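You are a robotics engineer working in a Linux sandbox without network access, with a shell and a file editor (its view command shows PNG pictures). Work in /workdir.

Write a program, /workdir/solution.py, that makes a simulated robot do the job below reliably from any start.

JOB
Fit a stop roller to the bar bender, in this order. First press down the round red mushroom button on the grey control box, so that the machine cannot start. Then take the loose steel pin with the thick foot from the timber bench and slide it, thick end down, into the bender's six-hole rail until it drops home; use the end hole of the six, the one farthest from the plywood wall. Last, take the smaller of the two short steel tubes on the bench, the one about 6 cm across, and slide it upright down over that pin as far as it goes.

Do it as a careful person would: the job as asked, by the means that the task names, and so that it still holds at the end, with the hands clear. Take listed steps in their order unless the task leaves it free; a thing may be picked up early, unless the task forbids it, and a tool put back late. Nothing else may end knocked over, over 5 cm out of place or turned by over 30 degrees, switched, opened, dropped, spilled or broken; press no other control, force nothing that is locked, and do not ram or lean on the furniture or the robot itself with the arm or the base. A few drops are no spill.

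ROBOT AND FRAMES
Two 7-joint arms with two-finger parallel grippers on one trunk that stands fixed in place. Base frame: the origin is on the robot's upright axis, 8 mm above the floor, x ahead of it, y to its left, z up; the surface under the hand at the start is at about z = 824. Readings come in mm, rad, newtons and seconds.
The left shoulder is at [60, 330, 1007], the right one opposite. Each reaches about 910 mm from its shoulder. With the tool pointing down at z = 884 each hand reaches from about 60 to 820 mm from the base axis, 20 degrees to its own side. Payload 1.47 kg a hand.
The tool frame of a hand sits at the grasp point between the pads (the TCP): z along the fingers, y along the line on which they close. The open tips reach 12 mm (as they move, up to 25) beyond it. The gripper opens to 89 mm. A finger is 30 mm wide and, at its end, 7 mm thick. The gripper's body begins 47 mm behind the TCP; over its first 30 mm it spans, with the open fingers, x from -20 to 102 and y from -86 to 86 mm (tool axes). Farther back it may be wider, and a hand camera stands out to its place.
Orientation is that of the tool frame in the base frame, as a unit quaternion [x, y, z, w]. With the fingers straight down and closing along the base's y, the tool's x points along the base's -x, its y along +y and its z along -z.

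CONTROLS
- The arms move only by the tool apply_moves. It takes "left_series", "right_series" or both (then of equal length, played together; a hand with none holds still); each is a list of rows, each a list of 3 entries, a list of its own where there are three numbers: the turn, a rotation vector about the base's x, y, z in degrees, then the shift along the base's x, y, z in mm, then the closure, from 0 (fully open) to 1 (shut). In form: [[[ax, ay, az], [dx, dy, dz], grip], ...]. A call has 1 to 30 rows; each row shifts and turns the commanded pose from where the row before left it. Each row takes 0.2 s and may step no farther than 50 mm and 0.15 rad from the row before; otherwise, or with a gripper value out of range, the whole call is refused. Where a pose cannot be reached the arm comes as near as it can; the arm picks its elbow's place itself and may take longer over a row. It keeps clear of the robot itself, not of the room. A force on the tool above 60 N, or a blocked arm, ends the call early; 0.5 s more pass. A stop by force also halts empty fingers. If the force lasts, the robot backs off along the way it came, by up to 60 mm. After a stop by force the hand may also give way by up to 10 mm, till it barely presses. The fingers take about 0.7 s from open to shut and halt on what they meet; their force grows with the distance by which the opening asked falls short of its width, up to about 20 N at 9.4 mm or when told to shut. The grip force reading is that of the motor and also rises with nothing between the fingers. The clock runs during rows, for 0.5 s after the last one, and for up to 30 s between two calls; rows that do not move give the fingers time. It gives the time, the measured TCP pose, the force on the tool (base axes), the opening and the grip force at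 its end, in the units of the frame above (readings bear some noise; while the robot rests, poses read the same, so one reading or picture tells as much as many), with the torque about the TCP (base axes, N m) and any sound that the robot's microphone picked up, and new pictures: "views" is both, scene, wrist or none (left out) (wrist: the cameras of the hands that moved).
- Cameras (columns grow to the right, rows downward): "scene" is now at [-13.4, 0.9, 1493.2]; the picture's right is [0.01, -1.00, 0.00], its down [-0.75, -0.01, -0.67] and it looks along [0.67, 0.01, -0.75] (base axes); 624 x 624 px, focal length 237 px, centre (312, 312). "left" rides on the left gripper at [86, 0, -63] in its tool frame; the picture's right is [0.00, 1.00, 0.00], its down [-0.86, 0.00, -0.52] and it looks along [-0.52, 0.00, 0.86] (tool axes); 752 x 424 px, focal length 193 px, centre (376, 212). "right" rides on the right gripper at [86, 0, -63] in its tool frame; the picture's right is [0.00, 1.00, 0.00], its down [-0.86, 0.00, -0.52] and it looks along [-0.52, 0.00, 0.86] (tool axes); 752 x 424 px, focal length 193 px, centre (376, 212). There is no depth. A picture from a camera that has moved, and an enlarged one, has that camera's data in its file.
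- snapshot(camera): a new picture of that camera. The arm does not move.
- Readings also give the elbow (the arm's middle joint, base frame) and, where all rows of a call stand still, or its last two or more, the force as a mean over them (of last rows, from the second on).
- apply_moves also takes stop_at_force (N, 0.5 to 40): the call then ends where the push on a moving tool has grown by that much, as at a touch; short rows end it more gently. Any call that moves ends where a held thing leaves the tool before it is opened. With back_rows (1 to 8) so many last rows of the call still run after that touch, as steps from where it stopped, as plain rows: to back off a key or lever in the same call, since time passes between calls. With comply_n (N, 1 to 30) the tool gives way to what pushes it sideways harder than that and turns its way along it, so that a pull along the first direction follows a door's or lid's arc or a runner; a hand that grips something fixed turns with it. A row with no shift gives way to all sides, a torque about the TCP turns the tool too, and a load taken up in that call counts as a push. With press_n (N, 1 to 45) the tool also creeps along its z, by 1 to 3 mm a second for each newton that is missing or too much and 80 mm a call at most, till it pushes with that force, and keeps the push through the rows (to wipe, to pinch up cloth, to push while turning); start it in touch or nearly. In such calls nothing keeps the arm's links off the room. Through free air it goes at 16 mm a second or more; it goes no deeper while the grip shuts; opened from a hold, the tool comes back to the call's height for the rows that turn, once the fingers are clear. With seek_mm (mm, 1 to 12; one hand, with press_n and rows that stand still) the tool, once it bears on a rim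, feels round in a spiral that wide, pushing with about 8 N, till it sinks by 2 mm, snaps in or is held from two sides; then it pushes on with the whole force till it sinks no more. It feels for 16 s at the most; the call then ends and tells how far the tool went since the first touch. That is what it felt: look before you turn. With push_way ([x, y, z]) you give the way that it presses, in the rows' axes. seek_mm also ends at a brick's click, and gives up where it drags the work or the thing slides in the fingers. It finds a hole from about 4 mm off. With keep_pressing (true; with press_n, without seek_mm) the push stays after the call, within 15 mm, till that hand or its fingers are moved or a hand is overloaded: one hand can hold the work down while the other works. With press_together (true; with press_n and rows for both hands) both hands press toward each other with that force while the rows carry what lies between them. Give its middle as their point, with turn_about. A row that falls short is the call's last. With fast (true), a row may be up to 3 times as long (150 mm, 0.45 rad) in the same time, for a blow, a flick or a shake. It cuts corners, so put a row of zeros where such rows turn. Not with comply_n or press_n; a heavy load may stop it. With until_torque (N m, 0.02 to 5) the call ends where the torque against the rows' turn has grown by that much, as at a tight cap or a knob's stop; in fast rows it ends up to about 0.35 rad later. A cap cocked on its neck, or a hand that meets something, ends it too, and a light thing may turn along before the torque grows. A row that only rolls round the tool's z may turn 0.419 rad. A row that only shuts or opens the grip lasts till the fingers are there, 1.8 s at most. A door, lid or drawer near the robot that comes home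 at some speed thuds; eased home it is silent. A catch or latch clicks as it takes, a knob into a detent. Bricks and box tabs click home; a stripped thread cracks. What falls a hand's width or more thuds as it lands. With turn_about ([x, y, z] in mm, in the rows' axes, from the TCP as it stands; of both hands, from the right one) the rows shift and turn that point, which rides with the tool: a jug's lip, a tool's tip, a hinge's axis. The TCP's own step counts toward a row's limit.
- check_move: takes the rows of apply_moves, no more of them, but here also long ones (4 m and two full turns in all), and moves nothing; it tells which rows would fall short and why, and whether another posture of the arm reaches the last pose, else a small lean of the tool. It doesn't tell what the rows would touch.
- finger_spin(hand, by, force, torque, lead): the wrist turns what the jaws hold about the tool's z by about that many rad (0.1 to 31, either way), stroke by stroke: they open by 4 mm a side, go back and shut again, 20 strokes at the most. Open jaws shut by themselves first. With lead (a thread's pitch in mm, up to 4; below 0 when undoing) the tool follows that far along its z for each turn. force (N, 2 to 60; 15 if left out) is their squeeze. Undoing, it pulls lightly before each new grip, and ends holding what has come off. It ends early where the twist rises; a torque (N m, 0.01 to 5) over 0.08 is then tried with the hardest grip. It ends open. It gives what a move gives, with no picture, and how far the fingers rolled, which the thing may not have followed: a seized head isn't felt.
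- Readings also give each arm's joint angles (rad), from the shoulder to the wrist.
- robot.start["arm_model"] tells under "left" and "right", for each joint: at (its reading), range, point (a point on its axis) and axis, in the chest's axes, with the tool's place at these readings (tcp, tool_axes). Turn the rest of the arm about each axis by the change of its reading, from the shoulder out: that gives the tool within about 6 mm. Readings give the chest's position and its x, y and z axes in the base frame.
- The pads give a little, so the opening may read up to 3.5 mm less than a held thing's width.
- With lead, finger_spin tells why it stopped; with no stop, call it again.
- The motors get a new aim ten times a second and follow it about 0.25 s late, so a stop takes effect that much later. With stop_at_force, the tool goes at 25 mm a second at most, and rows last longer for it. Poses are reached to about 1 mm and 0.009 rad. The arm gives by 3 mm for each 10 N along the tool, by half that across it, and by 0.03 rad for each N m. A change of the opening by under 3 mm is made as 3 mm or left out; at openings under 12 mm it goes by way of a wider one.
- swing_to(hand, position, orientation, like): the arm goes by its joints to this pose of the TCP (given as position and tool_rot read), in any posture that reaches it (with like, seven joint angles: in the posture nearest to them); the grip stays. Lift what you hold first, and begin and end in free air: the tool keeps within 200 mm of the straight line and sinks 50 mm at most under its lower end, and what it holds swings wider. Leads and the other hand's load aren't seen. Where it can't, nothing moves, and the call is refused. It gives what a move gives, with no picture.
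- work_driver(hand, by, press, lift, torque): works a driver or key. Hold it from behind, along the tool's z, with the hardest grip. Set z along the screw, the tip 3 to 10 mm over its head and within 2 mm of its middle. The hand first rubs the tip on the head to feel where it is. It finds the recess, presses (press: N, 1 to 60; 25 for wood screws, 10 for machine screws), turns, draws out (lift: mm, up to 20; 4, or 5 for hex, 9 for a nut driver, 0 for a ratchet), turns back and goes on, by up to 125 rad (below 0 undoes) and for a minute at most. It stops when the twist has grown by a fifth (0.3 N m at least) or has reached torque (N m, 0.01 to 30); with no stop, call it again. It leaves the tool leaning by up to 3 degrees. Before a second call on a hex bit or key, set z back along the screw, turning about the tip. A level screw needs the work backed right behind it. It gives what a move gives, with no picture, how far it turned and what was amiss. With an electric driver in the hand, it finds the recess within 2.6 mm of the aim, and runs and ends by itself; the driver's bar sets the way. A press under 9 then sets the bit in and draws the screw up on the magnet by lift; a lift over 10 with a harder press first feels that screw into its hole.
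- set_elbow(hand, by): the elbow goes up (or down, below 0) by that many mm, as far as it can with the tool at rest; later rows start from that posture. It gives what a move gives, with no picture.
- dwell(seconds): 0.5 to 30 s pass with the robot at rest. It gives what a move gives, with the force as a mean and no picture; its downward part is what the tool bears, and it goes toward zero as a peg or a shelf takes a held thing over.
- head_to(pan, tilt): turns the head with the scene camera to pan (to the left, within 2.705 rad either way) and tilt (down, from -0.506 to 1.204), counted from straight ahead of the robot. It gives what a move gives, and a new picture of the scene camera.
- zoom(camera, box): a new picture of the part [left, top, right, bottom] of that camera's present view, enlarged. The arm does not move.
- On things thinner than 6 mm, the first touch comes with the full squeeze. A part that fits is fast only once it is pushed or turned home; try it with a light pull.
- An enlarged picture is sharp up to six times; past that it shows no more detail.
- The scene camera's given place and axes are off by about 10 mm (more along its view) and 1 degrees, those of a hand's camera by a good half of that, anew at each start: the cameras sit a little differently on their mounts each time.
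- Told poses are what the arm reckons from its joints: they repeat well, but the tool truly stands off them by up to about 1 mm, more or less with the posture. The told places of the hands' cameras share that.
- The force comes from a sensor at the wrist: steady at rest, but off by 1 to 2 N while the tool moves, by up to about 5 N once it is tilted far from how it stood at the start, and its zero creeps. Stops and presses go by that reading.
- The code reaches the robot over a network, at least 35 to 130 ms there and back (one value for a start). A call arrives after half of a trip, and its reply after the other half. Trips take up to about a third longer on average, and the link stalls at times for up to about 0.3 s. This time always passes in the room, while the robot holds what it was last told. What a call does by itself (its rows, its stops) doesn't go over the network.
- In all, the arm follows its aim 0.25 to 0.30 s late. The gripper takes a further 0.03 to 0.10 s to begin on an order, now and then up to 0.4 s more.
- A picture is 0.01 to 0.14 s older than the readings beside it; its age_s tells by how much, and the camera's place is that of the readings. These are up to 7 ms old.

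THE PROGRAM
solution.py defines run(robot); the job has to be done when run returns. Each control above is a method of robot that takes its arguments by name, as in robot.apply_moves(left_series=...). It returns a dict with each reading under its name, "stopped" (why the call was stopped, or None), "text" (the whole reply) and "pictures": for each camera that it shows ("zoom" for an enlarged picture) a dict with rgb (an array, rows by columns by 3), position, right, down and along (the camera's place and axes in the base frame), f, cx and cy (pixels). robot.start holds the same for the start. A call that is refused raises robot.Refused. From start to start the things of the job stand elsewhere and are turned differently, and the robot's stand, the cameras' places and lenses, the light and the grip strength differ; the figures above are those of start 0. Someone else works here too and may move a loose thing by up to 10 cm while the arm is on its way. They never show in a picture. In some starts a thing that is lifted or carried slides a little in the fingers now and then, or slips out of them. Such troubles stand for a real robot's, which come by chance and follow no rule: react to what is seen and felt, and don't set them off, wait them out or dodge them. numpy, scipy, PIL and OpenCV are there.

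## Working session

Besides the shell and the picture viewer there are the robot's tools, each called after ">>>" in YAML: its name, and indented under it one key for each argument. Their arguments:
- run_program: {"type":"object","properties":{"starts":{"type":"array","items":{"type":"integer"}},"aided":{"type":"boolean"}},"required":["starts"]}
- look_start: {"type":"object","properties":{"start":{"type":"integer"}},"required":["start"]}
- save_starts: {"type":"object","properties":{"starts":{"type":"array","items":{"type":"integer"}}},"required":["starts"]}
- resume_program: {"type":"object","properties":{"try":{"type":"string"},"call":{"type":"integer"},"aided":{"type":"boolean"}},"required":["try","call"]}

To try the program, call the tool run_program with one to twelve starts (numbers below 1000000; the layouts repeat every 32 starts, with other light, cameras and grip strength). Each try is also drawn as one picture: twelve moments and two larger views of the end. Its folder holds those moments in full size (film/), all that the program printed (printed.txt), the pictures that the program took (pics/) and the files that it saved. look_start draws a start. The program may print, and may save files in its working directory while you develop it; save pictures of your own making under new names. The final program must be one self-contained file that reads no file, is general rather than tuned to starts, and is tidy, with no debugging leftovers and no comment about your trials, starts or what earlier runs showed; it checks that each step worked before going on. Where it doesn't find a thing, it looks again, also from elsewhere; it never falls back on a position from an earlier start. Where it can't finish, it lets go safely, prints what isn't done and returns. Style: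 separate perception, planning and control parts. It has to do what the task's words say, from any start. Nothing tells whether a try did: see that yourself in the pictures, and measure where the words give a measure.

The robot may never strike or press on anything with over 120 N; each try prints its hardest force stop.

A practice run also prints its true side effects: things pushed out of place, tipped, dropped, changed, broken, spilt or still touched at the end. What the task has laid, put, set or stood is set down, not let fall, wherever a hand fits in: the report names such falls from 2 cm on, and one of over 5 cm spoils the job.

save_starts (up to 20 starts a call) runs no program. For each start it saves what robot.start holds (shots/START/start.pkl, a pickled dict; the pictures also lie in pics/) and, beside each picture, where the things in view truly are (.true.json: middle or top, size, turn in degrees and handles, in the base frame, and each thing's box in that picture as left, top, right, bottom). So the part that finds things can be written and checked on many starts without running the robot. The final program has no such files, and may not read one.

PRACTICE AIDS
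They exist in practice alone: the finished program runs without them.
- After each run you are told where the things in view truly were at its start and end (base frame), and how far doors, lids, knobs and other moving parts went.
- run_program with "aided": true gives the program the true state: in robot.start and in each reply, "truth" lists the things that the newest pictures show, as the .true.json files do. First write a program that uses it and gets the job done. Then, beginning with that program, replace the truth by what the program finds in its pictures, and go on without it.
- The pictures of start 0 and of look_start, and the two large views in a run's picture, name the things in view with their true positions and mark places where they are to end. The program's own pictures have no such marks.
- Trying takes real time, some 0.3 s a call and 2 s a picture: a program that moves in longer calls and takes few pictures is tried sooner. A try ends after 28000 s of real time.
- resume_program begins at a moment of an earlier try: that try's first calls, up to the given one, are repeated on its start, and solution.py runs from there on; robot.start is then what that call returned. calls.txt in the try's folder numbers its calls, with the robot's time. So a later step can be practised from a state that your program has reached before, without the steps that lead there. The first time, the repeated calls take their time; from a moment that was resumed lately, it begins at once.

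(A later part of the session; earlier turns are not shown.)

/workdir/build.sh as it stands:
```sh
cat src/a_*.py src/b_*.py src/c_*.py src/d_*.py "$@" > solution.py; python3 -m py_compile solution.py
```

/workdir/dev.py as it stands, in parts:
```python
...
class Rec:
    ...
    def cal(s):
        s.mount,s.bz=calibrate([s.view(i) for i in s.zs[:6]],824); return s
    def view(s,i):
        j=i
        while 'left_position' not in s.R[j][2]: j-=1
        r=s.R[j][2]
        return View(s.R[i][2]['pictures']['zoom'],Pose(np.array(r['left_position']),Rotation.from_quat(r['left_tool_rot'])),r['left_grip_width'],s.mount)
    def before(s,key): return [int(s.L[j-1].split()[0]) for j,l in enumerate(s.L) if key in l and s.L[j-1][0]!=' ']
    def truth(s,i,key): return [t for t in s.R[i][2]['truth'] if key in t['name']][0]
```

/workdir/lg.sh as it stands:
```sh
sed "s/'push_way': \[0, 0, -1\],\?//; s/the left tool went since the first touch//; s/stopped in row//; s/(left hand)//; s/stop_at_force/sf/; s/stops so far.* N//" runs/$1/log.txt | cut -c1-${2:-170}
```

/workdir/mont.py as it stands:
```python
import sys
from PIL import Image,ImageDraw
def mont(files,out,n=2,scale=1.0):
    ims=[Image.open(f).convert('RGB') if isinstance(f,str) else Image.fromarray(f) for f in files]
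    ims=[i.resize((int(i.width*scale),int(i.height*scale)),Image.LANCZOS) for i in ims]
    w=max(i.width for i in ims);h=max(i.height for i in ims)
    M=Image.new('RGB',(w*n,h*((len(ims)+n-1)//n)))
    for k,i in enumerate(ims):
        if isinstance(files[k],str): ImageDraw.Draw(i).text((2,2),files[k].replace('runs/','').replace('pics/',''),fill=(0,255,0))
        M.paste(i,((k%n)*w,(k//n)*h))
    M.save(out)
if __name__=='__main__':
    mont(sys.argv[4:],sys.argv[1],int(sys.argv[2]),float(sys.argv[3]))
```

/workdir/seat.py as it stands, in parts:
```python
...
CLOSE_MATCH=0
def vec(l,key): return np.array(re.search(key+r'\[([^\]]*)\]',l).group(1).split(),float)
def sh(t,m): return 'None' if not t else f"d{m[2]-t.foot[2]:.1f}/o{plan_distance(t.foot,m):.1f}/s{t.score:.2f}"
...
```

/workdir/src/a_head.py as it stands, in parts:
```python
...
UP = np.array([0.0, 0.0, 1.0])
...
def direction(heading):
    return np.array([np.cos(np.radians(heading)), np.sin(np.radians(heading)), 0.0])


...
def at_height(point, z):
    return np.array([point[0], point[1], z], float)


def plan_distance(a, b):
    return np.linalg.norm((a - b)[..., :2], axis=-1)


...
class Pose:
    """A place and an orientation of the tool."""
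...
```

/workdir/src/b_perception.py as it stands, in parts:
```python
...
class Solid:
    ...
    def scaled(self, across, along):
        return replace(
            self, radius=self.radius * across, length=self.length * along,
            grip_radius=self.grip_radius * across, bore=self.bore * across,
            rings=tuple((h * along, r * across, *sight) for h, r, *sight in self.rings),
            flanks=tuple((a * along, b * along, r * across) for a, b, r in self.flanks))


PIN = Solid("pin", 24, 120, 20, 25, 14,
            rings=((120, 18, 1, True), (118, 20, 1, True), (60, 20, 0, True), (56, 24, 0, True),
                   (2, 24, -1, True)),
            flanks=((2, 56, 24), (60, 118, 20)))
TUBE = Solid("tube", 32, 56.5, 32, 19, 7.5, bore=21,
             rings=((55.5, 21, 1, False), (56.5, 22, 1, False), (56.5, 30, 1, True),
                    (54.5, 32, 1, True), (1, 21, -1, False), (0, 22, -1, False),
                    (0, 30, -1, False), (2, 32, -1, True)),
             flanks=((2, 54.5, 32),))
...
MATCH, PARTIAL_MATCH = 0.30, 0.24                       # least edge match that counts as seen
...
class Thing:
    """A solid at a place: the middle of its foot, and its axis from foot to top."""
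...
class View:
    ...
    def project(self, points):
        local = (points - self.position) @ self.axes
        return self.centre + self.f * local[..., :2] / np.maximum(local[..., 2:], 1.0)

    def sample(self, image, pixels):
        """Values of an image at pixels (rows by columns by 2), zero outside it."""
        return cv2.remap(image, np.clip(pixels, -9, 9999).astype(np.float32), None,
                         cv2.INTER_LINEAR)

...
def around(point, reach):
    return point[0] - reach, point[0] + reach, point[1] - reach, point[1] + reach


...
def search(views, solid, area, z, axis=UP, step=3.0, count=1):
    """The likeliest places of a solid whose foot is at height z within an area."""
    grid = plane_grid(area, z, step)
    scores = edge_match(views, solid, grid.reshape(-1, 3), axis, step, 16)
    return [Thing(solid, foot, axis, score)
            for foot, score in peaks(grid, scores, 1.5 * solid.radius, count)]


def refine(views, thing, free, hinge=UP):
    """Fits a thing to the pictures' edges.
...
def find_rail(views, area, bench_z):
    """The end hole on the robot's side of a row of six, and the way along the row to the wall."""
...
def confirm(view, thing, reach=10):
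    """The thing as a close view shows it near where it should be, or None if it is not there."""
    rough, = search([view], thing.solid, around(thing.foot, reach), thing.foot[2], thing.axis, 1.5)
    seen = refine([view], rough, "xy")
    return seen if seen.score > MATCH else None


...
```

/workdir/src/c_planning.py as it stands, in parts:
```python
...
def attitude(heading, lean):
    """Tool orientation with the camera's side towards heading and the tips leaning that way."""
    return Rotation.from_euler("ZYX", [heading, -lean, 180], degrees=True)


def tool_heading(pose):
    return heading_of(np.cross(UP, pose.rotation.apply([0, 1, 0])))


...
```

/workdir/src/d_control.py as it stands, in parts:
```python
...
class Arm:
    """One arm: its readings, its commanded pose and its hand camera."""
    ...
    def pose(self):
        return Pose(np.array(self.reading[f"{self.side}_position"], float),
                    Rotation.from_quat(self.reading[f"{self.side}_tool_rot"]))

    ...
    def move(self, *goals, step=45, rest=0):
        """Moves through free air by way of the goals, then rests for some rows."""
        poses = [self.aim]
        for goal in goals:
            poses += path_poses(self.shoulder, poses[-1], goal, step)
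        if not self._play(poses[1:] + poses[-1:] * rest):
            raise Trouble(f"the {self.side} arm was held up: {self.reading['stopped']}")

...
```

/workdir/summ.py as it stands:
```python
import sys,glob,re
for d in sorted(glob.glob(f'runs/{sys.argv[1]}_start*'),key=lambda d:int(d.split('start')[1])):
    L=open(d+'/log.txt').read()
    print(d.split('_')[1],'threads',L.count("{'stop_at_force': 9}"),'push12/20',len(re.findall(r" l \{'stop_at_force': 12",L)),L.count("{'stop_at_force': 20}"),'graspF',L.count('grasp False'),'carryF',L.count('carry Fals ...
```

```bash
cd /workdir && python3 summ.py 021; for s in 71 70; do echo == $s; sh lg.sh 021_start$s 130 | awk '/grasp True/{p=1} p{print} /let_go/{p=0}' | grep -v "plan_crossing\|let_go\|grasp True" | sed 's/track_in_hand//; s/top\[[^]]*\]//' | head -75; done
```

```text
start15 threads 2 push12/20 0 0 graspF 0 carryF 0 left 0 lost 0 | P 50  T 63  
start40 threads 2 push12/20 0 0 graspF 0 carryF 0 left 0 lost 0 | P 50  T 61  
start42 threads 2 push12/20 0 0 graspF 1 carryF 0 left 0 lost 0 | P 49  T 60  
start43 threads 2 push12/20 0 0 graspF 0 carryF 0 left 0 lost 0 | P 49  T 62  
start44 threads 2 push12/20 0 0 graspF 1 carryF 0 left 0 lost 0 | P 50  T 62  
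start45 threads 2 push12/20 0 0 graspF 0 carryF 0 left 0 lost 0 | P 50  T 62  
start47 threads 2 push12/20 0 0 graspF 0 carryF 0 left 0 lost 0 | P 51  T 63  
start69 threads 2 push12/20 0 0 graspF 1 carryF 0 left 0 lost 0 | P 49  T 61  
start70 threads 2 push12/20 0 0 graspF 1 carryF 3 left 0 lost 0 | P 49  T 62  
start71 threads 2 push12/20 0 0 graspF 0 carryF 7 left 0 lost 5 | P 49  T 63  
start73 threads 2 push12/20 0 0 graspF 0 carryF 0 left 0 lost 0 | P 50  T 61  
start74 threads 2 push12/20 1 0 graspF 0 carryF 0 left 0 lost 0 | P 49  T 62  
== 71
34 80.6 l  [356.8, 139.7, 943.1] F [0.4, 0.0, -14.0] w 39.6
35 zoom pin[356.0, 141.0, 908.0]t0 bush[424.0, -210.0, 860.0]t0
  =  <pin foot[355.8 140.7 847.5]  ax[  0   0 100] D47.3 s0.44>
36 83.0 l {'sf': 3.5} [381.6, 132.2, 942.2] F [0.3, 0.2, -13.7] w 39.6
37 zoom pin[380.0, 133.0, 907.0]t0 bush[424.0, -210.0, 860.0]t0
  =  None
  = carry False
38 86.6 l {'sf': 4} [380.7, 132.3, 925.7] F [0.2, 0.4, -10.8] w 39.6  11 : touch
39 88.8 l  [381.6, 132.8, 924.4] F [0.6, -0.2, 0.2] w 59.2
40 90.8 l  [381.0, 132.5, 1000.2] F [0.4, 0.0, 0.1] w 59.2
54 110.2 l  [379.8, 132.1, 941.4] F [0.6, 0.0, -14.0] w 39.6
55 zoom pin[379.0, 133.0, 908.0]t0 bush[424.0, -210.0, 860.0]t0
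  =  None
  = carry False
56 113.8 l {'sf': 4} [379.7, 132.7, 924.6] F [0.4, 0.0, -11.1] w 39.6  12 : touch
57 116.0 l  [380.0, 132.5, 923.8] F [0.7, 0.0, 0.1] w 59.2
58 118.1 l  [379.5, 132.8, 998.4] F [0.9, 0.2, 0.3] w 59.2
73 138.6 l  [380.1, 132.7, 942.5] F [0.7, 0.2, -13.6] w 39.6
74 zoom pin[380.0, 133.0, 908.0]t0 bush[424.0, -210.0, 860.0]t0
  =  None
  = carry False
75 142.3 l {'sf': 4} [380.5, 132.7, 925.5] F [0.5, -0.1, -11.6] w 39.6  12 : touch
76 144.7 l  [380.4, 133.4, 924.5] F [0.5, 0.2, 0.0] w 59.2
77 146.9 l  [380.4, 133.3, 999.4] F [0.6, 0.0, 0.2] w 59.2
92 166.8 l  [380.8, 132.7, 941.0] F [0.9, 0.4, -14.0] w 39.6
93 zoom pin[380.0, 133.0, 906.0]t0 bush[424.0, -210.0, 860.0]t0
  =  None
  = carry False
94 170.2 l {'sf': 4} [380.6, 132.4, 926.3] F [-0.3, 0.4, -10.9] w 39.6  11 : touch
95 171.7 l  [381.3, 132.0, 926.2] F [0.3, -0.1, 0.0] w 59.2
96 173.7 l  [381.5, 132.1, 1001.9] F [0.1, 0.1, 0.3] w 59.2
111 194.1 l  [381.1, 132.7, 942.4] F [0.4, 0.0, -13.5] w 39.6
112 zoom pin[381.0, 132.0, 907.0]t0 bush[424.0, -210.0, 860.0]t0
  =  None
  = carry False
113 197.8 l {'sf': 4} [381.3, 132.0, 926.1] F [0.5, -0.2, -11.1] w 39.6  12 : touch
114 200.1 l  [380.9, 132.0, 923.9] F [0.3, -0.3, 0.4] w 59.2
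115 202.1 l  [380.0, 132.1, 999.3] F [0.5, -0.1, 0.2] w 59.2
130 222.2 l  [382.8, 130.2, 944.1] F [1.5, -2.4, 2.9] w 39.6
131 zoom pin[380.0, 133.0, 891.0]t0 bush[424.0, -210.0, 860.0]t0
  =  <pin foot[380.3 132.2 830.5]  ax[  0   0 100] D47.3 s0.41>
  = carry False
132 224.0 l {'sf': 4} [382.6, 130.4, 944.1] F [0.2, -0.4, 1.0] w 39.6  3 : touch
133 225.5 l  [382.1, 131.5, 944.1] F [0.2, -0.5, 0.2] w 59.2
134 227.5 l  [381.5, 131.3, 1018.6] F [0.2, -0.3, -0.1] w 59.2
148 246.9 l  [379.2, 132.8, 942.7] F [0.0, 0.2, -13.7] w 39.6
149 zoom pin[379.0, 133.0, 908.0]t0 bush[424.0, -210.0, 860.0]t0
  =  <pin foot[379.4 132.9 847.5]  ax[  0   0 100] D47.3 s0.30>
150 248.3 l {'sf': 3.5} [378.8, 133.0, 943.1] F [0.2, -0.1, -13.5] w 39.6
151 zoom pin[379.0, 133.0, 908.0]t0 bush[424.0, -210.0, 860.0]t0
  =  <pin foot[379.1 133.2 848.1]  ax[  0   0 100] D47.3 s0.31>
152 250.5 l  [378.4, 132.6, 959.9] F [-0.2, -0.2, -13.8] w 39.6
153 zoom pin[379.0, 133.0, 925.0]t0 bush[424.0, -210.0, 860.0]t0
  =  <pin foot[378.6 132.7 864.9]  ax[  0   0 100] D47.3 s0.33>
154 253.9 l  [454.1, 351.9, 959.9] F [0.0, 0.0, -13.4] w 39.6
  = carry True
155 zoom pin[454.0, 352.0, 918.0]t1 bush[424.0, -210.0, 860.0]t0
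  =  <pin foot[453.8 351.9 856.8]  ax[  0   0 100] D47.3 s0.39>
156 257.3 l  [463.0, 362.6, 960.4] F [-0.1, -0.1, -13.6] w 39.6
157 258.7 l  [463.1, 361.9, 960.2] F [0.3, 0.0, -13.7] w 39.6
158 262.0 l {'sf': 3} [463.6, 362.6, 947.1] F [1.2, -0.1, -11.1] w 39.6  13 : touch
159 268.6 l  [454.7, 352.6, 942.9] F [0.2, 0.2, -13.9] w 39.6
160 272.1 l {'sf': 9} [455.3, 352.5, 901.1] F [-0.9, 0.0, -11.5] w 39.6  14 : touch
  = lower None
161 274.4 l  [454.9, 352.5, 899.4] F [0.3, 0.2, 0.0] w 59.2
162 276.4 l  [454.8, 352.9, 974.5] F [-0.2, -0.3, 0.3] w 59.2
175 297.0 l  [424.3, -209.8, 888.6] F [0.0, 0.3, 4.1] w 63.6
176 zoom pin[456.0, 353.0, 859.0]t0 bush[424.0, -210.0, 860.0]t0
  =  <tube foot[ 424.4 -209.9  830.9]  ax[  0   0 100] D63.7 s0.50>
  = carry False
177 298.9 l {'sf': 4} [424.0, -209.6, 888.5] F [0.9, 0.5, 1.6] w 63.6  3 : touch
178 300.4 l  [424.1, -209.5, 888.5] F [0.3, 0.2, 0.8] w 83.2
179 302.4 l  [424.4, -209.0, 957.4] F [0.4, 0.1, 0.5] w 83.2
193 321.1 l  [424.3, -209.0, 886.7] F [0.2, 0.0, -7.7] w 63.6
194 zoom pin[456.0, 353.0, 859.0]t0 bush[424.0, -209.0, 876.0]t0
== 70
38 90.3 l  [639.6, -28.1, 948.3] F [-0.7, 0.8, -14.6] w 39.6
39 zoom pin[639.0, -28.0, 912.0]t0 bush[456.0, -198.0, 863.0]t0
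  =  <pin foot[639.3 -27.3 853.2]  ax[  0  -1 100] D47.7 s0.51>
40 92.7 l {'sf': 3.5} [628.8, -12.0, 947.7] F [-0.5, 0.8, -14.1] w 39.6  3 : touch
41 zoom pin[628.0, -12.0, 909.0]t0 bush[456.0, -198.0, 863.0]t0
  =  <pin foot[627.7 -10.8 850. ]  ax[  1  -1 100] D47.7 s0.51>
42 101.2 l {'sf': 3.5} [538.6, 124.0, 951.0] F [-0.7, 0.7, -14.2] w 39.6
43 zoom pin[538.0, 124.0, 912.0]t1 bush[456.0, -198.0, 863.0]t0
  =  <pin foot[538.6 123.9 851.5]  ax[  0   0 100] D47.7 s0.48>
44 103.4 l  [538.6, 123.5, 969.4] F [-0.5, 0.9, -14.4] w 39.6
45 zoom pin[538.0, 124.0, 927.0]t0 bush[456.0, -198.0, 863.0]t0
  =  <pin foot[538.6 123.9 867. ]  ax[ -1   0 100] D47.7 s0.47>
46 106.7 l  [465.0, 332.9, 974.7] F [-0.7, 0.6, -14.1] w 39.6
  = carry True
47 zoom pin[464.0, 333.0, 932.0]t0 bush[456.0, -198.0, 863.0]t0
  =  <pin foot[465.1 333.  871.9]  ax[ -1   0 100] D47.7 s0.47>
48 109.9 l  [473.3, 343.1, 966.7] F [-0.8, 0.6, -14.2] w 39.6
49 111.3 l  [473.6, 343.7, 964.7] F [-0.7, 0.9, -14.3] w 39.6
50 114.5 l {'sf': 3} [473.4, 343.9, 951.8] F [-1.0, 1.9, -14.2] w 39.6  13 : touch
51 121.1 l  [465.4, 333.2, 949.3] F [-0.8, 0.8, -14.4] w 39.6
52 124.5 l {'sf': 9} [465.1, 333.2, 905.9] F [-1.0, 0.5, -12.3] w 39.6  14 : touch
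  = lower None
53 126.7 l  [465.4, 333.2, 904.6] F [-0.4, 0.9, -0.3] w 59.2
54 128.7 l  [465.3, 333.0, 980.0] F [-0.5, 0.7, -0.2] w 59.2
67 147.9 l  [457.2, -198.1, 889.3] F [-0.5, 0.8, -8.6] w 66.0
68 zoom pin[465.0, 333.0, 864.0]t0 bush[456.0, -198.0, 879.0]t0
  =  <tube foot[ 456.8 -197.7  852.6]  ax[  0   0 100] D66.0 s0.46>
69 150.9 l {'sf': 3.5} [456.5, -165.8, 890.4] F [0.2, 1.6, -0.5] w 67.1  4 : touch
70 zoom pin[465.0, 333.0, 864.0]t0 bush[456.0, -166.0, 863.0]t0
  =  <tube foot[ 457.3 -164.9  836.7]  ax[  0   0 100] D66.0 s0.56>
  = carry False
71 152.9 l {'sf': 4} [456.1, -166.0, 890.3] F [-0.2, 0.6, -0.2] w 66.0  3 : touch
72 154.3 l  [456.1, -166.0, 890.3] F [-0.6, 0.9, -0.5] w 83.6
73 156.3 l  [455.7, -166.0, 959.2] F [-0.5, 0.8, -0.5] w 83.6
88 176.1 l  [456.1, -165.4, 888.6] F [-0.3, 0.6, -8.9] w 66.0
89 zoom pin[465.0, 333.0, 864.0]t0 bush[455.0, -166.0, 879.0]t0
  =  <tube foot[ 456.3 -165.4  853. ]  ax[  1   0 100] D66.0 s0.45>
90 183.2 l {'sf': 3.5} [453.0, -31.5, 890.1] F [-0.3, 0.6, -0.7] w 66.9  10 : touch
91 zoom pin[465.0, 333.0, 864.0]t0 bush[451.0, -30.0, 863.0]t0
  =  <tube foot[451.3 -30.  836.4]  ax[  1   0 100] D66.0 s0.57>
  = carry False
92 185.0 l {'sf': 4} [452.1, -31.2, 889.5] F [-0.5, 1.3, -0.1] w 66.0  3 : touch
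93 186.4 l  [452.1, -31.2, 889.5] F [-0.2, 0.8, -0.6] w 83.6
94 188.4 l  [451.6, -31.2, 958.7] F [-0.4, 0.6, -1.0] w 83.6
108 207.0 l  [450.8, -30.5, 890.9] F [-0.9, 1.8, 1.5] w 66.0
109 zoom pin[465.0, 333.0, 864.0]t0 bush[450.0, -31.0, 863.0]t0
  =  <tube foot[450.9 -30.4 836.6]  ax[  0   0 100] D66.0 s0.59>
  = carry False
110 208.8 l {'sf': 4} [450.7, -30.6, 890.8] F [-0.7, 1.3, 0.9] w 66.0  2 : touch
111 210.2 l  [450.7, -30.5, 890.8] F [-0.3, 0.8, -0.8] w 83.6
112 212.3 l  [450.9, -30.5, 959.9] F [-0.6, 0.7, -0.7] w 83.6
135 240.6 l  [481.1, -110.8, 889.3] F [-0.3, 0.7, -8.8] w 66.0
136 zoom pin[465.0, 333.0, 864.0]t0 bush[480.0, -111.0, 879.0]t0
  =  <tube foot[ 480.5 -110.5  852.6]  ax[  0   0 100] D66.0 s0.47>
137 251.2 l {'sf': 3.5} [477.7, 118.7, 890.3] F [-0.5, 0.5, -9.0] w 66.0
138 zoom pin[465.0, 333.0, 864.0]t0 bush[477.0, 119.0, 881.0]t0
  =  <tube foot[477.3 119.2 854.3]  ax[  0   0 100] D66.0 s0.50>
139 253.3 l  [478.0, 119.2, 907.2] F [-0.5, 0.8, -9.1] w 66.0
140 zoom pin[465.0, 333.0, 864.0]t0 bush[477.0, 119.0, 898.0]t0
  =  <tube foot[477.5 119.4 870.8]  ax[  0   0 100] D66.0 s0.47>
141 256.9 l  [465.4, 333.1, 977.8] F [-0.5, 0.5, -8.8] w 66.0
  = carry True
142 zoom pin[465.0, 333.0, 864.0]t0 bush[465.0, 333.0, 968.0]t0
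  =  <tube foot[465.  333.3 941.3]  ax[  0   0 100] D66.0 s0.44>
143 259.2 l  [471.9, 340.3, 970.8] F [-0.6, 0.8, -9.1] w 66.0
144 262.4 l {'sf': 3} [471.8, 340.2, 958.5] F [-0.9, 1.3, -7.5] w 66.0  13 : touch
145 267.8 l  [465.4, 333.3, 954.5] F [-0.5, 0.9, -9.0] w 66.0
146 271.7 l {'sf': 9} [465.7, 333.0, 899.1] F [-0.6, 0.9, -6.6] w 66.0  17 : touch
  = lower None
147 273.1 l  [465.9, 332.9, 899.1] F [-0.3, 0.7, -0.8] w 83.6
148 275.1 l  [465.4, 332.9, 967.7] F [-0.6, 0.8, -0.7] w 83.6
```

```bash
cd /workdir && python3 - <<'E'
from dev import *
from mont import mont
import re,glob
r=Rec('021_start71')
mont([r.R[i][2]['pictures']['zoom']['rgb'] for i in (35,37,49,52) if r.R[i][0]=='zoom'],'m.png',2,0.7)
for key in ('confirm <pin','confirm <tube','track_in_hand <pin','track_in_hand <tube','find_on_seat <pin','find_on_seat <tube'):
    v=sorted((float(re.search(r' s([\d.]+)>',l).group(1)),d.split('/')[1]) for d in glob.glob('runs/0[012][0-9]_*/log.txt') if int(d[5:8])>=19 for l in open(d) if key in l)
    print(key,len(v),v[:5],v[len(v)//2][0])
E
grep -n "confirm\|relocate" runs/021_start71/log.txt | cut -c1-120 | head -30
```

```text
confirm <pin 62 [(0.38, '021_start71'), (0.41, '019_start33'), (0.41, '021_start47'), (0.43, '019_start40'), (0.43, '021_start40')] 0.51
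confirm <tube 54 [(0.31, '019_start33'), (0.35, '021_start47'), (0.37, '021_start71'), (0.43, '021_start45'), (0.44, '019_start35')] 0.52
track_in_hand <pin 121 [(0.3, '021_start71'), (0.31, '021_start71'), (0.32, '019_start38'), (0.33, '021_start71'), (0.34, '019_start34')] 0.44
track_in_hand <tube 128 [(0.35, '019_start2'), (0.39, '019_start37'), (0.39, '021_start40'), (0.39, '021_start71'), (0.39, '021_start71')] 0.5
find_on_seat <pin 13 [(0.35, '021_start71'), (0.41, '021_start40'), (0.41, '021_start70'), (0.42, '021_start69'), (0.42, '021_start74')] 0.44
find_on_seat <tube 12 [(0.46, '021_start40'), (0.49, '021_start71'), (0.51, '021_start73'), (0.53, '021_start42'), (0.55, '021_start44')] 0.55
35:  = confirm <pin foot[356.1 139.3 830.8] top[356.1 139.3 950.8] ax[  0   0 100] D45.5 s0.43>
40:  = confirm <pin foot[355.2 139.7 830.8] top[355.2 139.7 950.8] ax[  0   0 100] D45.5 s0.38>
63:  = relocate None
67:  = confirm <pin foot[379.7 132.9 830.8] top[379.7 132.9 950.8] ax[  0   0 100] D47.3 s0.46>
71:  = confirm <pin foot[380.1 132.8 830.8] top[380.1 132.8 950.8] ax[  0   0 100] D47.3 s0.45>
91:  = relocate None
95:  = confirm <pin foot[380.3 132.4 830.8] top[380.3 132.4 950.8] ax[  0   0 100] D47.3 s0.46>
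100:  = confirm <pin foot[380.4 132.1 830.8] top[380.4 132.1 950.8] ax[  0   0 100] D47.3 s0.45>
120:  = relocate None
124:  = confirm <pin foot[381.7 132.3 830.8] top[381.7 132.3 950.8] ax[  0   0 100] D47.3 s0.47>
129:  = confirm <pin foot[381.9 132.  830.8] top[381.9 132.  950.8] ax[  0   0 100] D47.3 s0.46>
149:  = relocate None
153:  = confirm <pin foot[381.3 131.9 830.8] top[381.3 131.9 950.8] ax[  0   0 100] D47.3 s0.46>
158:  = confirm <pin foot[381.2 131.8 830.8] top[381.2 131.8 950.8] ax[  0   0 100] D47.3 s0.45>
178:  = relocate None
182:  = confirm <pin foot[382.3 131.3 830.8] top[382.3 131.3 950.8] ax[  0   0 100] D47.3 s0.49>
187:  = confirm <pin foot[382.3 131.4 830.8] top[382.3 131.4 950.8] ax[  0   0 100] D47.3 s0.46>
206:  = relocate None
210:  = confirm <pin foot[379.8 132.5 830.8] top[379.8 132.5 950.8] ax[  0   0 100] D47.3 s0.48>
215:  = confirm <pin foot[379.7 132.3 830.8] top[379.7 132.3 950.8] ax[  0   0 100] D47.3 s0.45>
251:  = confirm <tube foot[ 423.6 -209.4  830.8] top[ 423.6 -209.4  889. ] ax[  0   0 100] D61.2 s0.48>
256:  = confirm <tube foot[ 425.2 -209.1  830.8] top[ 425.2 -209.1  889. ] ax[  0   0 100] D61.2 s0.37>
276:  = relocate None
280:  = confirm <tube foot[ 424.1 -209.3  830.8] top[ 424.1 -209.3  889.1] ax[  0   0 100] D63.7 s0.58>
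284:  = confirm <tube foot[ 424.2 -209.5  830.8] top[ 424.2 -209.5  889.1] ax[  0   0 100] D63.7 s0.54>
```

View /workdir/m.png

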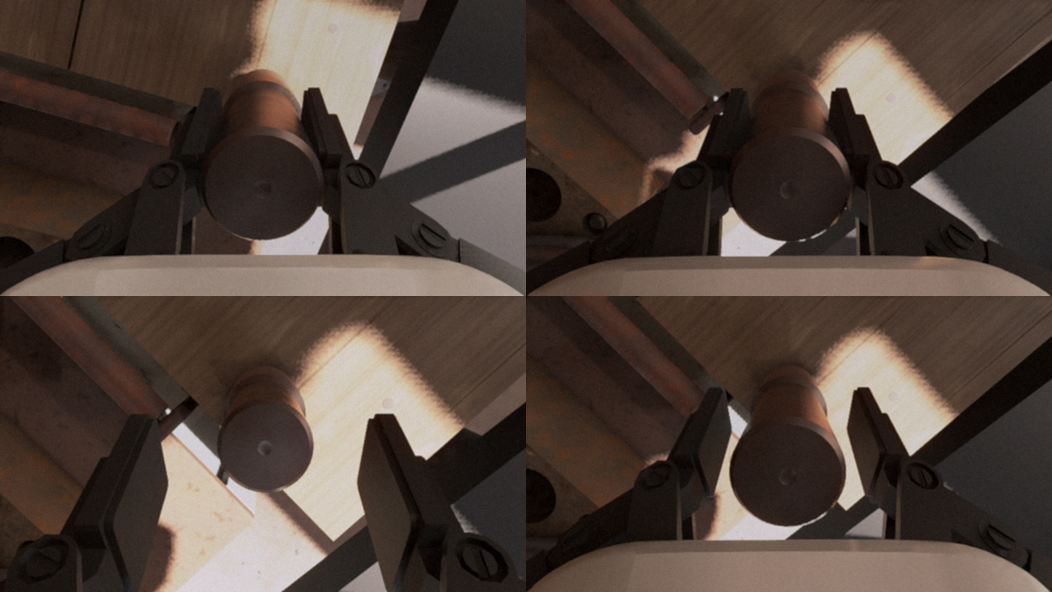

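```bash
cd /workdir && cat > thr.py <<'E'
from dev import *
import re,glob
from multiprocessing import Pool
MATCH=PARTIAL_MATCH=0
def vec(l,key): return np.array(re.search(key+r'\[([^\]]*)\]',l).group(1).split(),float)
def one(d):
    r=Rec(d).cal(); L=r.L; out=[d]
    vs=[r.view(i) for i in r.zs[:6]]
    for S_,key in ((PIN,'spare'),(TUBE,'small')):
        c=search(vs,S_,(220, 850, -480, 330),r.bz,step=4,count=3); T=r.truth(r.zs[0],key)
        f=refine(vs,c[0],'xyrl')
        out+=[S_.name,[round(t.score,2) for t in c],f'D{2*f.solid.radius:.0f}/{T["size"][0]} L{f.solid.length:.0f}/{T["size"][2]}']
        ii=r.before('confirm <'+S_.name)[:2]; fl=[]
        for i in ii:
            v=r.view(i); t=r.truth(i,key); p=at_height(t['centre'],r.bz)
            fl.append([round(max(confirm(v,Thing(f.solid,p+k*direction(h),UP)).score for h in (0,90,180,270)),2) for k in (20,30,50)])
        out+=[fl]
    return ' '.join(map(str,out)).replace('np.float64','')
with Pool(4) as p:
    for o in p.map(one,[d.split('/')[1] for d in sorted(glob.glob('runs/021_*'))]+['019_start33','019_start38']): print(o.replace('(','').replace(')',''))
E
OMP_NUM_THREADS=1 python3 thr.py
```

```text
multiprocessing.pool.RemoteTraceback: 
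"""
Traceback (most recent call last):
  File "/workdir/thr.py", line 16, in one
    fl.append([round(max(confirm(v,Thing(f.solid,p+k*direction(h),UP)).score for h in (0,90,180,270)),2) for k in (20,30,50)])
                     ~~~^^^^^^^^^^^^^^^^^^^^^^^^^^^^^^^^^^^^^^^^^^^^^^^^^^^^^^^^^^^^^^^^^^^^^^^^^^^^^
  File "/workdir/thr.py", line 16, in <genexpr>
    fl.append([round(max(confirm(v,Thing(f.solid,p+k*direction(h),UP)).score for h in (0,90,180,270)),2) for k in (20,30,50)])
                         ^^^^^^^^^^^^^^^^^^^^^^^^^^^^^^^^^^^^^^^^^^^^^^^^^^^
AttributeError: 'NoneType' object has no attribute 'score'
"""

The above exception was the direct cause of the following exception:

Traceback (most recent call last):
  File "/workdir/thr.py", line 20, in <module>
    for o in p.map(one,[d.split('/')[1] for d in sorted(glob.glob('runs/021_*'))]+['019_start33','019_start38']): print(o.replace('(','').replace(')',''))
             ~~~~~^^^^^^^^^^^^^^^^^^^^^^^^^^^^^^^^^^^^^^^^^^^^^^^^^^^^^^^^^^^^^^^^^^^^^^^^^^^^^^^^^^^^^^^^^^^^^^
AttributeError: 'NoneType' object has no attribute 'score'
```

```bash
cd /workdir && sed -i 's/MATCH=PARTIAL_MATCH=0/MATCH=PARTIAL_MATCH=-9/' thr.py && OMP_NUM_THREADS=1 python3 thr.py
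```

```text
multiprocessing.pool.RemoteTraceback: 
"""
Traceback (most recent call last):
  File "/workdir/thr.py", line 16, in one
    fl.append([round(max(confirm(v,Thing(f.solid,p+k*direction(h),UP)).score for h in (0,90,180,270)),2) for k in (20,30,50)])
                     ~~~^^^^^^^^^^^^^^^^^^^^^^^^^^^^^^^^^^^^^^^^^^^^^^^^^^^^^^^^^^^^^^^^^^^^^^^^^^^^^
  File "/workdir/thr.py", line 16, in <genexpr>
    fl.append([round(max(confirm(v,Thing(f.solid,p+k*direction(h),UP)).score for h in (0,90,180,270)),2) for k in (20,30,50)])
                         ^^^^^^^^^^^^^^^^^^^^^^^^^^^^^^^^^^^^^^^^^^^^^^^^^^^
AttributeError: 'NoneType' object has no attribute 'score'
"""

The above exception was the direct cause of the following exception:

Traceback (most recent call last):
  File "/workdir/thr.py", line 20, in <module>
    for o in p.map(one,[d.split('/')[1] for d in sorted(glob.glob('runs/021_*'))]+['019_start33','019_start38']): print(o.replace('(','').replace(')',''))
             ~~~~~^^^^^^^^^^^^^^^^^^^^^^^^^^^^^^^^^^^^^^^^^^^^^^^^^^^^^^^^^^^^^^^^^^^^^^^^^^^^^^^^^^^^^^^^^^^^^^
AttributeError: 'NoneType' object has no attribute 'score'
```

```bash
cd /workdir && sed -i 's/^MATCH=PARTIAL_MATCH=-9/import dev; dev.MATCH=dev.PARTIAL_MATCH=-9/' thr.py && OMP_NUM_THREADS=1 python3 thr.py
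```

```text
021_start15 pin [0.43, 0.25, 0.21] D47/48.0 L121/120.0 [[0.5, 0.47, 0.22], [0.5, 0.18, 0.37]] tube [0.51, 0.34, 0.23] D61/63.0 L55/55.0 [[0.51, 0.48, 0.12], [0.26, 0.43, 0.16]]
021_start40 pin [0.43, 0.22, 0.19] D47/48.0 L119/120.0 [[0.41, 0.13, 0.14], [0.44, 0.11, 0.21]] tube [0.45, 0.29, 0.19] D60/61.0 L54/55.0 [[0.19, 0.45, 0.05], [0.18, 0.44, 0.08]]
021_start42 pin [0.42, 0.23, 0.18] D48/48.0 L120/120.0 [[0.53, 0.5, 0.09], [0.43, 0.11, 0.14]] tube [0.49, 0.3, 0.27] D61/62.0 L57/58.0 [[0.58, 0.55, 0.06], [0.57, 0.53, 0.15]]
021_start43 pin [0.43, 0.28, 0.24] D48/48.0 L121/120.0 [[0.53, 0.49, 0.13], [0.53, 0.5, 0.26]] tube [0.56, 0.32, 0.27] D64/62.0 L58/59.0 [[0.58, 0.21, 0.08], [0.59, 0.56, 0.16]]
021_start44 pin [0.4, 0.24, 0.2] D47/48.0 L120/120.0 [[0.55, 0.52, 0.16], [0.56, 0.25, 0.33]] tube [0.55, 0.28, 0.25] D66/66.0 L55/55.0 [[0.26, 0.59, 0.13], [0.23, 0.5, 0.13]]
021_start45 pin [0.42, 0.24, 0.21] D48/48.0 L120/120.0 [[0.55, 0.52, 0.08], [0.47, 0.44, 0.33]] tube [0.52, 0.27, 0.22] D66/67.0 L60/60.0 [[0.51, 0.48, 0.1], [0.21, 0.38, 0.12]]
021_start47 pin [0.42, 0.25, 0.19] D47/48.0 L120/120.0 [[0.47, 0.42, 0.23], [0.39, 0.16, 0.33]] tube [0.49, 0.33, 0.25] D61/63.0 L55/55.0 [[0.45, 0.41, 0.1], [0.2, 0.31, 0.11]]
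021_start69 pin [0.45, 0.24, 0.22] D48/48.0 L120/120.0 [[0.55, 0.13, 0.06], [0.51, 0.16, 0.24]] tube [0.54, 0.28, 0.22] D63/66.0 L55/55.0 [[0.5, 0.48, 0.12], [0.44, 0.41, 0.12]]
021_start70 pin [0.49, 0.22, 0.22] D48/48.0 L120/120.0 [[0.6, 0.57, 0.1], [0.53, 0.15, 0.24]] tube [0.56, 0.34, 0.28] D65/66.0 L55/55.0 [[0.53, 0.51, 0.08], [0.5, 0.48, 0.07]]
021_start71 pin [0.42, 0.21, 0.21] D46/48.0 L120/120.0 [[0.42, 0.09, 0.12], [0.37, 0.15, 0.37]] tube [0.52, 0.31, 0.22] D61/64.0 L58/58.0 [[0.47, 0.43, 0.06], [0.2, 0.34, 0.13]]
021_start73 pin [0.39, 0.22, 0.21] D48/48.0 L120/120.0 [[0.46, 0.43, 0.08], [0.44, 0.09, 0.26]] tube [0.5, 0.3, 0.21] D67/68.0 L56/56.0 [[0.21, 0.49, 0.07], [0.18, 0.18, 0.15]]
021_start74 pin [0.43, 0.25, 0.19] D48/48.0 L119/120.0 [[0.58, 0.55, 0.12], [0.55, 0.52, 0.31]] tube [0.47, 0.31, 0.26] D61/62.0 L57/58.0 [[0.26, 0.55, 0.09], [0.21, 0.5, 0.16]]
019_start33 pin [0.42, 0.27, 0.25] D48/48.0 L120/120.0 [[0.44, 0.11, 0.08], [0.4, 0.36, 0.28]] tube [0.52, 0.19, 0.19] D62/63.0 L59/60.0 [[0.18, 0.41, 0.08], [0.15, 0.1, 0.11]]
019_start38 pin [0.47, 0.22, 0.2] D48/48.0 L120/120.0 [[0.55, 0.52, 0.12], [0.58, 0.17, 0.26]] tube [0.55, 0.32, 0.23] D65/66.0 L55/55.0 [[0.26, 0.24, 0.09], [0.22, 0.45, 0.13]]
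```

```bash
cd /workdir && sh lg.sh 021_start15 110 | grep -A2 "grasp True" ; cat > exp4.py <<'E'

def run(robot):
    robot.start.setdefault('arm_model',{s:{'point':[[60,330*g,0]]} for s,g in (('left',1),('right',-1))})
    arm=Arm(robot,'left'); arm.closure=1
    def show(tag):
        r=robot.snapshot(camera='left')
        print(tag,arm.force,arm.reading['left_ft_torque'],[(t['name'][:5],t['centre'],t['tilt']) for t in r['truth'] if t['name'][:5] in ('spare','small') and np.linalg.norm(arm.pose.position-t['centre'])<90])
    h=tool_heading(arm.pose); p=arm.pose.position+60*UP
    for l in (25,0,-20,-40,0,40,70):
        arm.move(Pose(p,attitude(h,l)),rest=2); show(l)
E
sh build.sh devwrap.py exp4.py
```

```text
  = grasp True
  = plan_crossing 854.5 <pose [544.8 158.4 950.1] h-46 l25>
35 84.3 l  [559.3, -64.9, 949.1] F [0.0, -0.3, -13.9] w 40.0
--
  = grasp True
  = plan_crossing 854.5 <pose [454.  160.7 890.8] h-46 l25>
61 141.4 l  [362.1, -66.6, 891.2] F [0.1, -0.9, -7.2] w 63.4
```

>>> resume_program:
  try: "021_start15"
  call: 61
  aided: true

```text
start 15: the program ran to its end; ended at 157 s after 14 calls; force stops 0; side effects: bush tipped; bush is still touched; picture: runs/022_start15/film.png
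truly, at the start (base frame, mm): emergency stop middle [683.0, -280.0, 949.0], slid to 0.0 (shut 0.0, open 8.0); spare stop pin middle [559.0, -64.0, 899.0], turned -120.0 degrees; first pin rail hole top [516.0, 374.0, 807.0], turned -1.0 degrees; small roller bush middle [362.0, -67.0, 866.0], turned -167.0 degrees
truly, at the end (base frame, mm): emergency stop middle [683.0, -280.0, 941.0], slid to 8.0 (shut 0.0, open 8.0); spare stop pin middle [517.0, 374.0, 867.0], turned -135.0 degrees; first pin rail hole top [516.0, 374.0, 807.0], turned -1.0 degrees; small roller bush middle [367.0, -73.0, 943.0], turned -161.0 degrees; mains isolator middle [686.0, -100.0, 936.0], turned to 0.0 degrees (shut 0.0, open 90.0); return key middle [618.0, -279.0, 931.0], slid to -0.0 (shut 0.0, open 5.0); bend angle dial middle [685.0, -190.0, 936.0], turned to 50.0 degrees (shut 0.0, open 100.0); thin straight rod middle [589.0, -670.0, 842.0], turned -1.0 degrees
truly, parts that move: emergency stop slides from 0 (shut) to 8 (open) mm: 0 at the start, 0 to 8 on the way, 8 at the end; mains isolator turns from 0 (shut) to 90 (open) degrees: 0 at the start, 0 to 0 on the way, 0 at the end; bend angle dial turns from 0 (shut) to 100 (open) degrees: 50 at the start, 50 to 50 on the way, 50 at the end; return key slides from 0 (shut) to 5 (open) mm: -0 at the start, -0 to -0 on the way, -0 at the end; large open stirrup leg turns from 0 (shut) to 50 (open) degrees: 0 at the start, 0 to 0 on the way, 0 at the end; large open stirrup leg turns from 0 (shut) to 50 (open) degrees: 0 at the start, 0 to 0 on the way, 0 at the end; rusty large open stirrup leg turns from 0 (shut) to 50 (open) degrees: 0 at the start, 0 to 0 on the way, 0 at the end; large open stirrup leg turns from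 0 (shut) to 50 (open) degrees: -0 at the start, -0 to -0 on the way, -0 at the end
25 [ 0.  -0.4 -7.2] [0.07, 0.0, 0.02] [('small', [363.0, -67.0, 939.0], 1)]
0 [-0.2 -0.2 -7. ] [0.01, -0.07, 0.0] [('small', [358.0, -64.0, 940.0], 25)]
-20 [-0.5 -0.5 -7.6] [0.03, -0.1, -0.03] [('small', [357.0, -61.0, 942.0], 44)]
-40 [-1.2  0.  -7.3] [-0.07, -0.2, -0.08] [('small', [355.0, -60.0, 946.0], 64)]
0 [-0.2 -0.5 -7.3] [0.05, -0.06, 0.01] [('small', [358.0, -63.0, 940.0], 25)]
40 [ 0.4 -0.2 -7.4] [0.04, 0.05, -0.01] [('small', [364.0, -68.0, 940.0], 15)]
70 [ 0.4  0.  -7.5] [0.05, 0.04, -0.03] [('small', [367.0, -73.0, 942.0], 45)]
```

>>> resume_program:
  try: "021_start15"
  call: 35
  aided: true

```text
start 15: the program ran to its end; ended at 97 s after 14 calls; force stops 0; side effects: spare pin is still touched; picture: runs/023_start15/film.png
truly, at the start (base frame, mm): emergency stop middle [683.0, -280.0, 949.0], slid to 0.0 (shut 0.0, open 8.0); spare stop pin middle [559.0, -64.0, 899.0], turned -120.0 degrees; first pin rail hole top [516.0, 374.0, 807.0], turned -1.0 degrees; small roller bush middle [362.0, -67.0, 866.0], turned -167.0 degrees
truly, at the end (base frame, mm): emergency stop middle [683.0, -280.0, 941.0], slid to 8.0 (shut 0.0, open 8.0); spare stop pin middle [566.0, -72.0, 977.0], turned -114.0 degrees; first pin rail hole top [516.0, 374.0, 807.0], turned -1.0 degrees; small roller bush middle [362.0, -67.0, 866.0], turned -167.0 degrees; mains isolator middle [686.0, -100.0, 936.0], turned to 0.0 degrees (shut 0.0, open 90.0); bend angle dial middle [685.0, -190.0, 936.0], turned to 50.0 degrees (shut 0.0, open 100.0); return key middle [618.0, -279.0, 931.0], slid to -0.0 (shut 0.0, open 5.0); thick straight bar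 middle [835.0, -156.0, 844.0], turned -1.0 degrees; thick straight bar middle [875.0, -148.0, 844.0], turned -1.0 degrees; thin feed roller middle [714.0, 226.0, 836.0], turned to 0.0 degrees (shut 0.0, open 360.0); thick straight bar inner bend middle [833.0, -291.0, 844.0], turned to 0.0 degrees (shut 0.0, open 50.0); tape measure middle [622.0, -429.0, 874.0], turned 19.0 degrees; rusty thick straight bar middle [915.0, -141.0, 844.0], turned -1.0 degrees; thick straight bar middle bend middle [833.0, -312.0, 844.0], turned to 0.0 degrees (shut 0.0, open 50.0); thick straight bar inner bend middle [873.0, -283.0, 844.0], turned to 0.0 degrees (shut 0.0, open 50.0); thin straight rod middle [589.0, -670.0, 842.0], turned -1.0 degrees
truly, parts that move: emergency stop slides from 0 (shut) to 8 (open) mm: 0 at the start, 0 to 8 on the way, 8 at the end; mains isolator turns from 0 (shut) to 90 (open) degrees: 0 at the start, 0 to 0 on the way, 0 at the end; bend angle dial turns from 0 (shut) to 100 (open) degrees: 50 at the start, 50 to 50 on the way, 50 at the end; return key slides from 0 (shut) to 5 (open) mm: -0 at the start, -0 to -0 on the way, -0 at the end; large open stirrup leg turns from 0 (shut) to 50 (open) degrees: 0 at the start, 0 to 0 on the way, 0 at the end; large open stirrup leg turns from 0 (shut) to 50 (open) degrees: 0 at the start, 0 to 0 on the way, 0 at the end; rusty large open stirrup leg turns from 0 (shut) to 50 (open) degrees: 0 at the start, 0 to 0 on the way, 0 at the end; large open stirrup leg turns from 0 (shut) to 50 (open) degrees: -0 at the start, -0 to -0 on the way, -0 at the end
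25 [  0.6  -0.3 -13.8] [0.04, 0.08, 0.0] [('spare', [558.0, -65.0, 975.0], 1)]
0 [  0.2   0.  -13.9] [-0.12, -0.17, 0.01] [('spare', [548.0, -59.0, 980.0], 23)]
-20 [ -0.2  -0.4 -13.8] [-0.09, -0.29, -0.01] [('spare', [545.0, -57.0, 983.0], 30)]
-40 [ -0.4  -0.5 -13.8] [-0.07, -0.31, 0.0] [('spare', [546.0, -57.0, 983.0], 30)]
0 [ -0.1  -0.5 -14.3] [-0.07, -0.24, 0.0] [('spare', [544.0, -55.0, 977.0], 24)]
40 [ -1.3  -0.1 -13.5] [0.03, 0.32, -0.05] [('spare', [561.0, -66.0, 972.0], 13)]
70 [ -2.8  -0.5 -13.6] [0.09, 0.43, -0.04] [('spare', [566.0, -72.0, 977.0], 7)]
```

```bash
cd /workdir && cat > ly2.py <<'E'
from dev import *
import time,glob
from multiprocessing import Pool
def one(a):
    d,ii=a
    r=Rec(d).cal(); ii=ii or r.zs[-8:-5]
    vs=[r.view(i) for i in ii]; c=np.mean([v.position for v in vs],0)
    T=min([t for t in r.R[ii[0]][2]['truth'] if t['name'][:5] in ('spare','small')],key=lambda t:plan_distance(c,np.array(t['centre'])))
    S_=PIN if 'spare' in T['name'] else TUBE.scaled(max(T['size'])/64,min(T['size'])/56.5)
    t0=time.time(); out=[d,S_.name,f"tilt{T['tilt']}"]; area=around(c,170)
    def sh(ts,free): return [f"{t.score:.2f}>{refine(vs,t,free).score:.2f}@{plan_distance(t.middle,np.array(T['centre'])):.0f}" for t in ts]
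    for dz in (0,18.5,-48): out+=[f'|{dz}']+sh(search(vs,S_,area,r.bz+dz,count=2),'xy')
    ly=sorted((t for h in range(0,180 if S_.bore else 360,12) for t in search(vs,S_,area,r.bz+S_.radius,direction(h),4)),key=lambda t:-t.score)
    out+=['|ly']+sh(ly[:3],'xya')+[f'{time.time()-t0:.0f}s']
    return ' '.join(out)
jobs=[('019_start15',(42,44,46)),('006_start14',None)]
for d in sorted(glob.glob('runs/0[12][19]_*')):
    d=d[5:]
    if d<'019' or d=='019_start15': continue
    ii=Rec(d).before('relocate')
    jobs+=[(d,(i-4,i-2,i)) for i in sorted(set(ii[:1]+ii[-1:]))]
with Pool(4) as p: print('\n'.join(p.map(one,jobs)))
E
OMP_NUM_THREADS=1 python3 ly2.py
```

```text
019_start15 pin tilt90 |0 0.16>0.19@177 0.13>0.16@164 |18.5 0.17>0.18@192 0.16>0.17@154 |-48 0.15>0.17@175 0.13>0.12@73 |ly 0.31>0.48@4 0.26>0.32@6 0.26>0.30@5 20s
006_start14 tube tilt90 |0 0.24>0.25@4 0.13>0.12@214 |18.5 0.24>0.26@10 0.12>0.11@90 |-48 0.18>0.17@25 0.15>0.17@105 |ly 0.47>0.58@0 0.43>0.47@5 0.41>0.58@1 17s
019_start35 tube tilt0 |0 0.56>0.59@2 0.15>0.15@121 |18.5 0.34>0.37@3 0.18>0.17@107 |-48 0.40>0.39@4 0.15>0.14@209 |ly 0.43>0.48@227 0.34>0.34@100 0.33>0.37@208 19s
019_start37 pin tilt0 |0 0.43>0.57@2 0.11>0.11@186 |18.5 0.22>0.25@2 0.12>0.16@225 |-48 0.26>0.27@7 0.13>0.14@162 |ly 0.21>0.23@221 0.20>0.23@235 0.19>0.24@204 22s
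019_start37 tube tilt0 |0 0.59>0.62@1 0.12>0.11@177 |18.5 0.37>0.37@1 0.11>0.13@236 |-48 0.38>0.38@3 0.17>0.17@175 |ly 0.32>0.34@179 0.31>0.34@11 0.30>0.34@3 24s
019_start38 tube tilt0 |0 0.51>0.55@1 0.17>0.17@217 |18.5 0.38>0.38@5 0.20>0.19@194 |-48 0.40>0.41@2 0.15>0.15@82 |ly 0.30>0.31@126 0.30>0.32@131 0.28>0.32@158 13s
021_start42 tube tilt0 |0 0.54>0.57@2 0.14>0.17@206 |18.5 0.32>0.35@5 0.15>0.16@203 |-48 0.36>0.38@4 0.19>0.20@167 |ly 0.29>0.33@4 0.29>0.33@3 0.28>0.33@4 22s
021_start44 tube tilt0 |0 0.55>0.58@1 0.17>0.16@151 |18.5 0.37>0.38@9 0.25>0.27@294 |-48 0.31>0.32@8 0.13>0.12@210 |ly 0.33>0.38@238 0.32>0.38@258 0.32>0.37@228 24s
021_start69 tube tilt0 |0 0.55>0.58@2 0.12>0.11@146 |18.5 0.42>0.40@5 0.15>0.14@140 |-48 0.38>0.38@2 0.16>0.16@161 |ly 0.31>0.36@124 0.29>0.32@234 0.28>0.33@5 12s
021_start70 tube tilt0 |0 0.52>0.53@1 0.14>0.17@232 |18.5 0.34>0.36@1 0.17>0.24@226 |-48 0.40>0.40@4 0.13>0.13@172 |ly 0.38>0.41@198 0.35>0.40@197 0.31>0.40@202 18s
021_start70 tube tilt0 |0 0.52>0.56@2 0.14>0.15@131 |18.5 0.34>0.35@7 0.16>0.17@122 |-48 0.33>0.34@7 0.15>0.15@277 |ly 0.32>0.39@120 0.29>0.32@119 0.29>0.31@115 18s
021_start71 pin tilt0 |0 0.41>0.51@2 0.15>0.17@150 |18.5 0.20>0.22@2 0.17>0.18@225 |-48 0.22>0.21@103 0.21>0.22@177 |ly 0.22>0.22@200 0.21>0.23@258 0.21>0.22@179 18s
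021_start71 tube tilt0 |0 0.45>0.47@2 0.18>0.17@165 |18.5 0.33>0.34@2 0.18>0.18@158 |-48 0.31>0.31@2 0.15>0.15@219 |ly 0.28>0.31@224 0.27>0.30@219 0.25>0.36@225 15s
```

```bash
cd /workdir && for d in 021_start42 021_start44 021_start69 019_start35 019_start38 019_start37; do echo $d $(grep -h "zoom\|= grasp\|= press_b\|= lower" runs/$d/log.txt | sed 's/^[0-9]* zoom//; s/\.0//g; s/, [0-9]*\]t[0-9]*/]/g; s/ //g' | uniq | head -14 | tr '\n' ' '); done
```

```text
021_start42 pin[367,166]bush[462,-28] =press_buttonNone pin[367,166]bush[462,-28] =graspTrue pin[367,167]bush[462,-28] pin[458,170]bush[462,-28] pin[457,169]bush[462,-28] pin[543,386]bush[462,-28] =lowerNone pin[543,387]bush[462,-28] pin[543,387]bush[449,28] =graspFalse pin[543,387]bush[449,28] =graspTrue
021_start44 pin[372,-33]bush[483,-235] =press_buttonNone pin[372,-33]bush[483,-235] =graspTrue pin[372,-33]bush[483,-235] pin[457,95]bush[483,-235] pin[457,96]bush[483,-235] pin[541,302]bush[483,-235] =lowerNone pin[540,303]bush[483,-235] pin[540,303]bush[468,-142] =graspFalse pin[540,303]bush[468,-142] =graspTrue
021_start69 pin[679,10]bush[442,-113] =press_buttonNone pin[679,10]bush[442,-113] =graspTrue pin[680,10]bush[442,-113] pin[583,139]bush[442,-113] pin[583,138]bush[442,-113] pin[512,350]bush[442,-113] =lowerNone pin[513,350]bush[442,-113] pin[513,350]bush[411,-159] =graspFalse pin[513,350]bush[411,-159] =graspTrue
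019_start35 pin[388,105]bush[556,-136] =press_buttonNone pin[388,105]bush[556,-136] =graspTrue pin[389,105]bush[556,-136] pin[455,97]bush[556,-136] pin[454,98]bush[556,-136] pin[534,315]bush[556,-136] pin[533,315]bush[556,-136] =lowerNone pin[534,315]bush[556,-136] pin[534,315]bush[577,-83] =graspFalse pin[534,315]bush[577,-83]
019_start38 pin[639,-28]bush[456,-198] =press_buttonNone pin[639,-28]bush[456,-198] =graspTrue pin[639,-28]bush[456,-198] pin[535,122]bush[456,-198] pin[536,122]bush[456,-198] pin[465,333]bush[456,-198] pin[464,333]bush[456,-198] =lowerNone pin[465,333]bush[456,-198] pin[465,333]bush[467,-255] =graspFalse pin[465,333]bush[467,-255]
019_start37 pin[679,10]bush[442,-113] =press_buttonNone pin[679,10]bush[442,-113] =graspTrue pin[679,10]bush[442,-113] pin[600,123]bush[442,-113] pin[600,122]bush[442,-113] =graspTrue pin[599,122]bush[442,-113] pin[583,138]bush[442,-113] pin[512,350]bush[442,-113] =lowerNone pin[513,350]bush[442,-113] =graspTrue
```

```bash
cd /workdir && python3 - <<'E'
from dev import *
from mont import mont
r=Rec('021_start15').cal(); vs=[r.view(i) for i in r.zs[:6]]
hole,way=find_rail(vs,(330,1050,120,600),r.bz); tb=np.cross(way,UP)
ims=[]
for v,z in ((vs[2],hole.foot[2]),(vs[3],r.bz)):
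    a,o=np.meshgrid(np.arange(300,-260,-1.),np.arange(-120,380,1.),indexing='ij')
    g=at_height(hole.foot,z)+a[...,None]*way+o[...,None]*tb
    im=np.ascontiguousarray((255*(v.sample(v.rgb,v.project(g))/255)**0.7).astype(np.uint8))
    for k in range(-100,380,50): cv2.line(im,(k+120,0),(k+120,560),(0,255,0),1); cv2.putText(im,str(k),(k+122,12),0,0.4,(255,255,0))
    for k in range(-200,300,100): cv2.putText(im,str(k),(0,300-k),0,0.4,(255,255,0))
    ims.append(im); print((v.position-hole.foot)@tb)
mont(ims,'m.png',2,1)
print([ (t['name'],t['size']) for t in r.R[r.zs[2]][2]['truth'] if 'roller' in t['name']])
E
```

```text
19.410586138827078
174.20690292710862Traceback (most recent call last):
  File "<stdin>", line 14, in <module>
KeyError: 'size'
```

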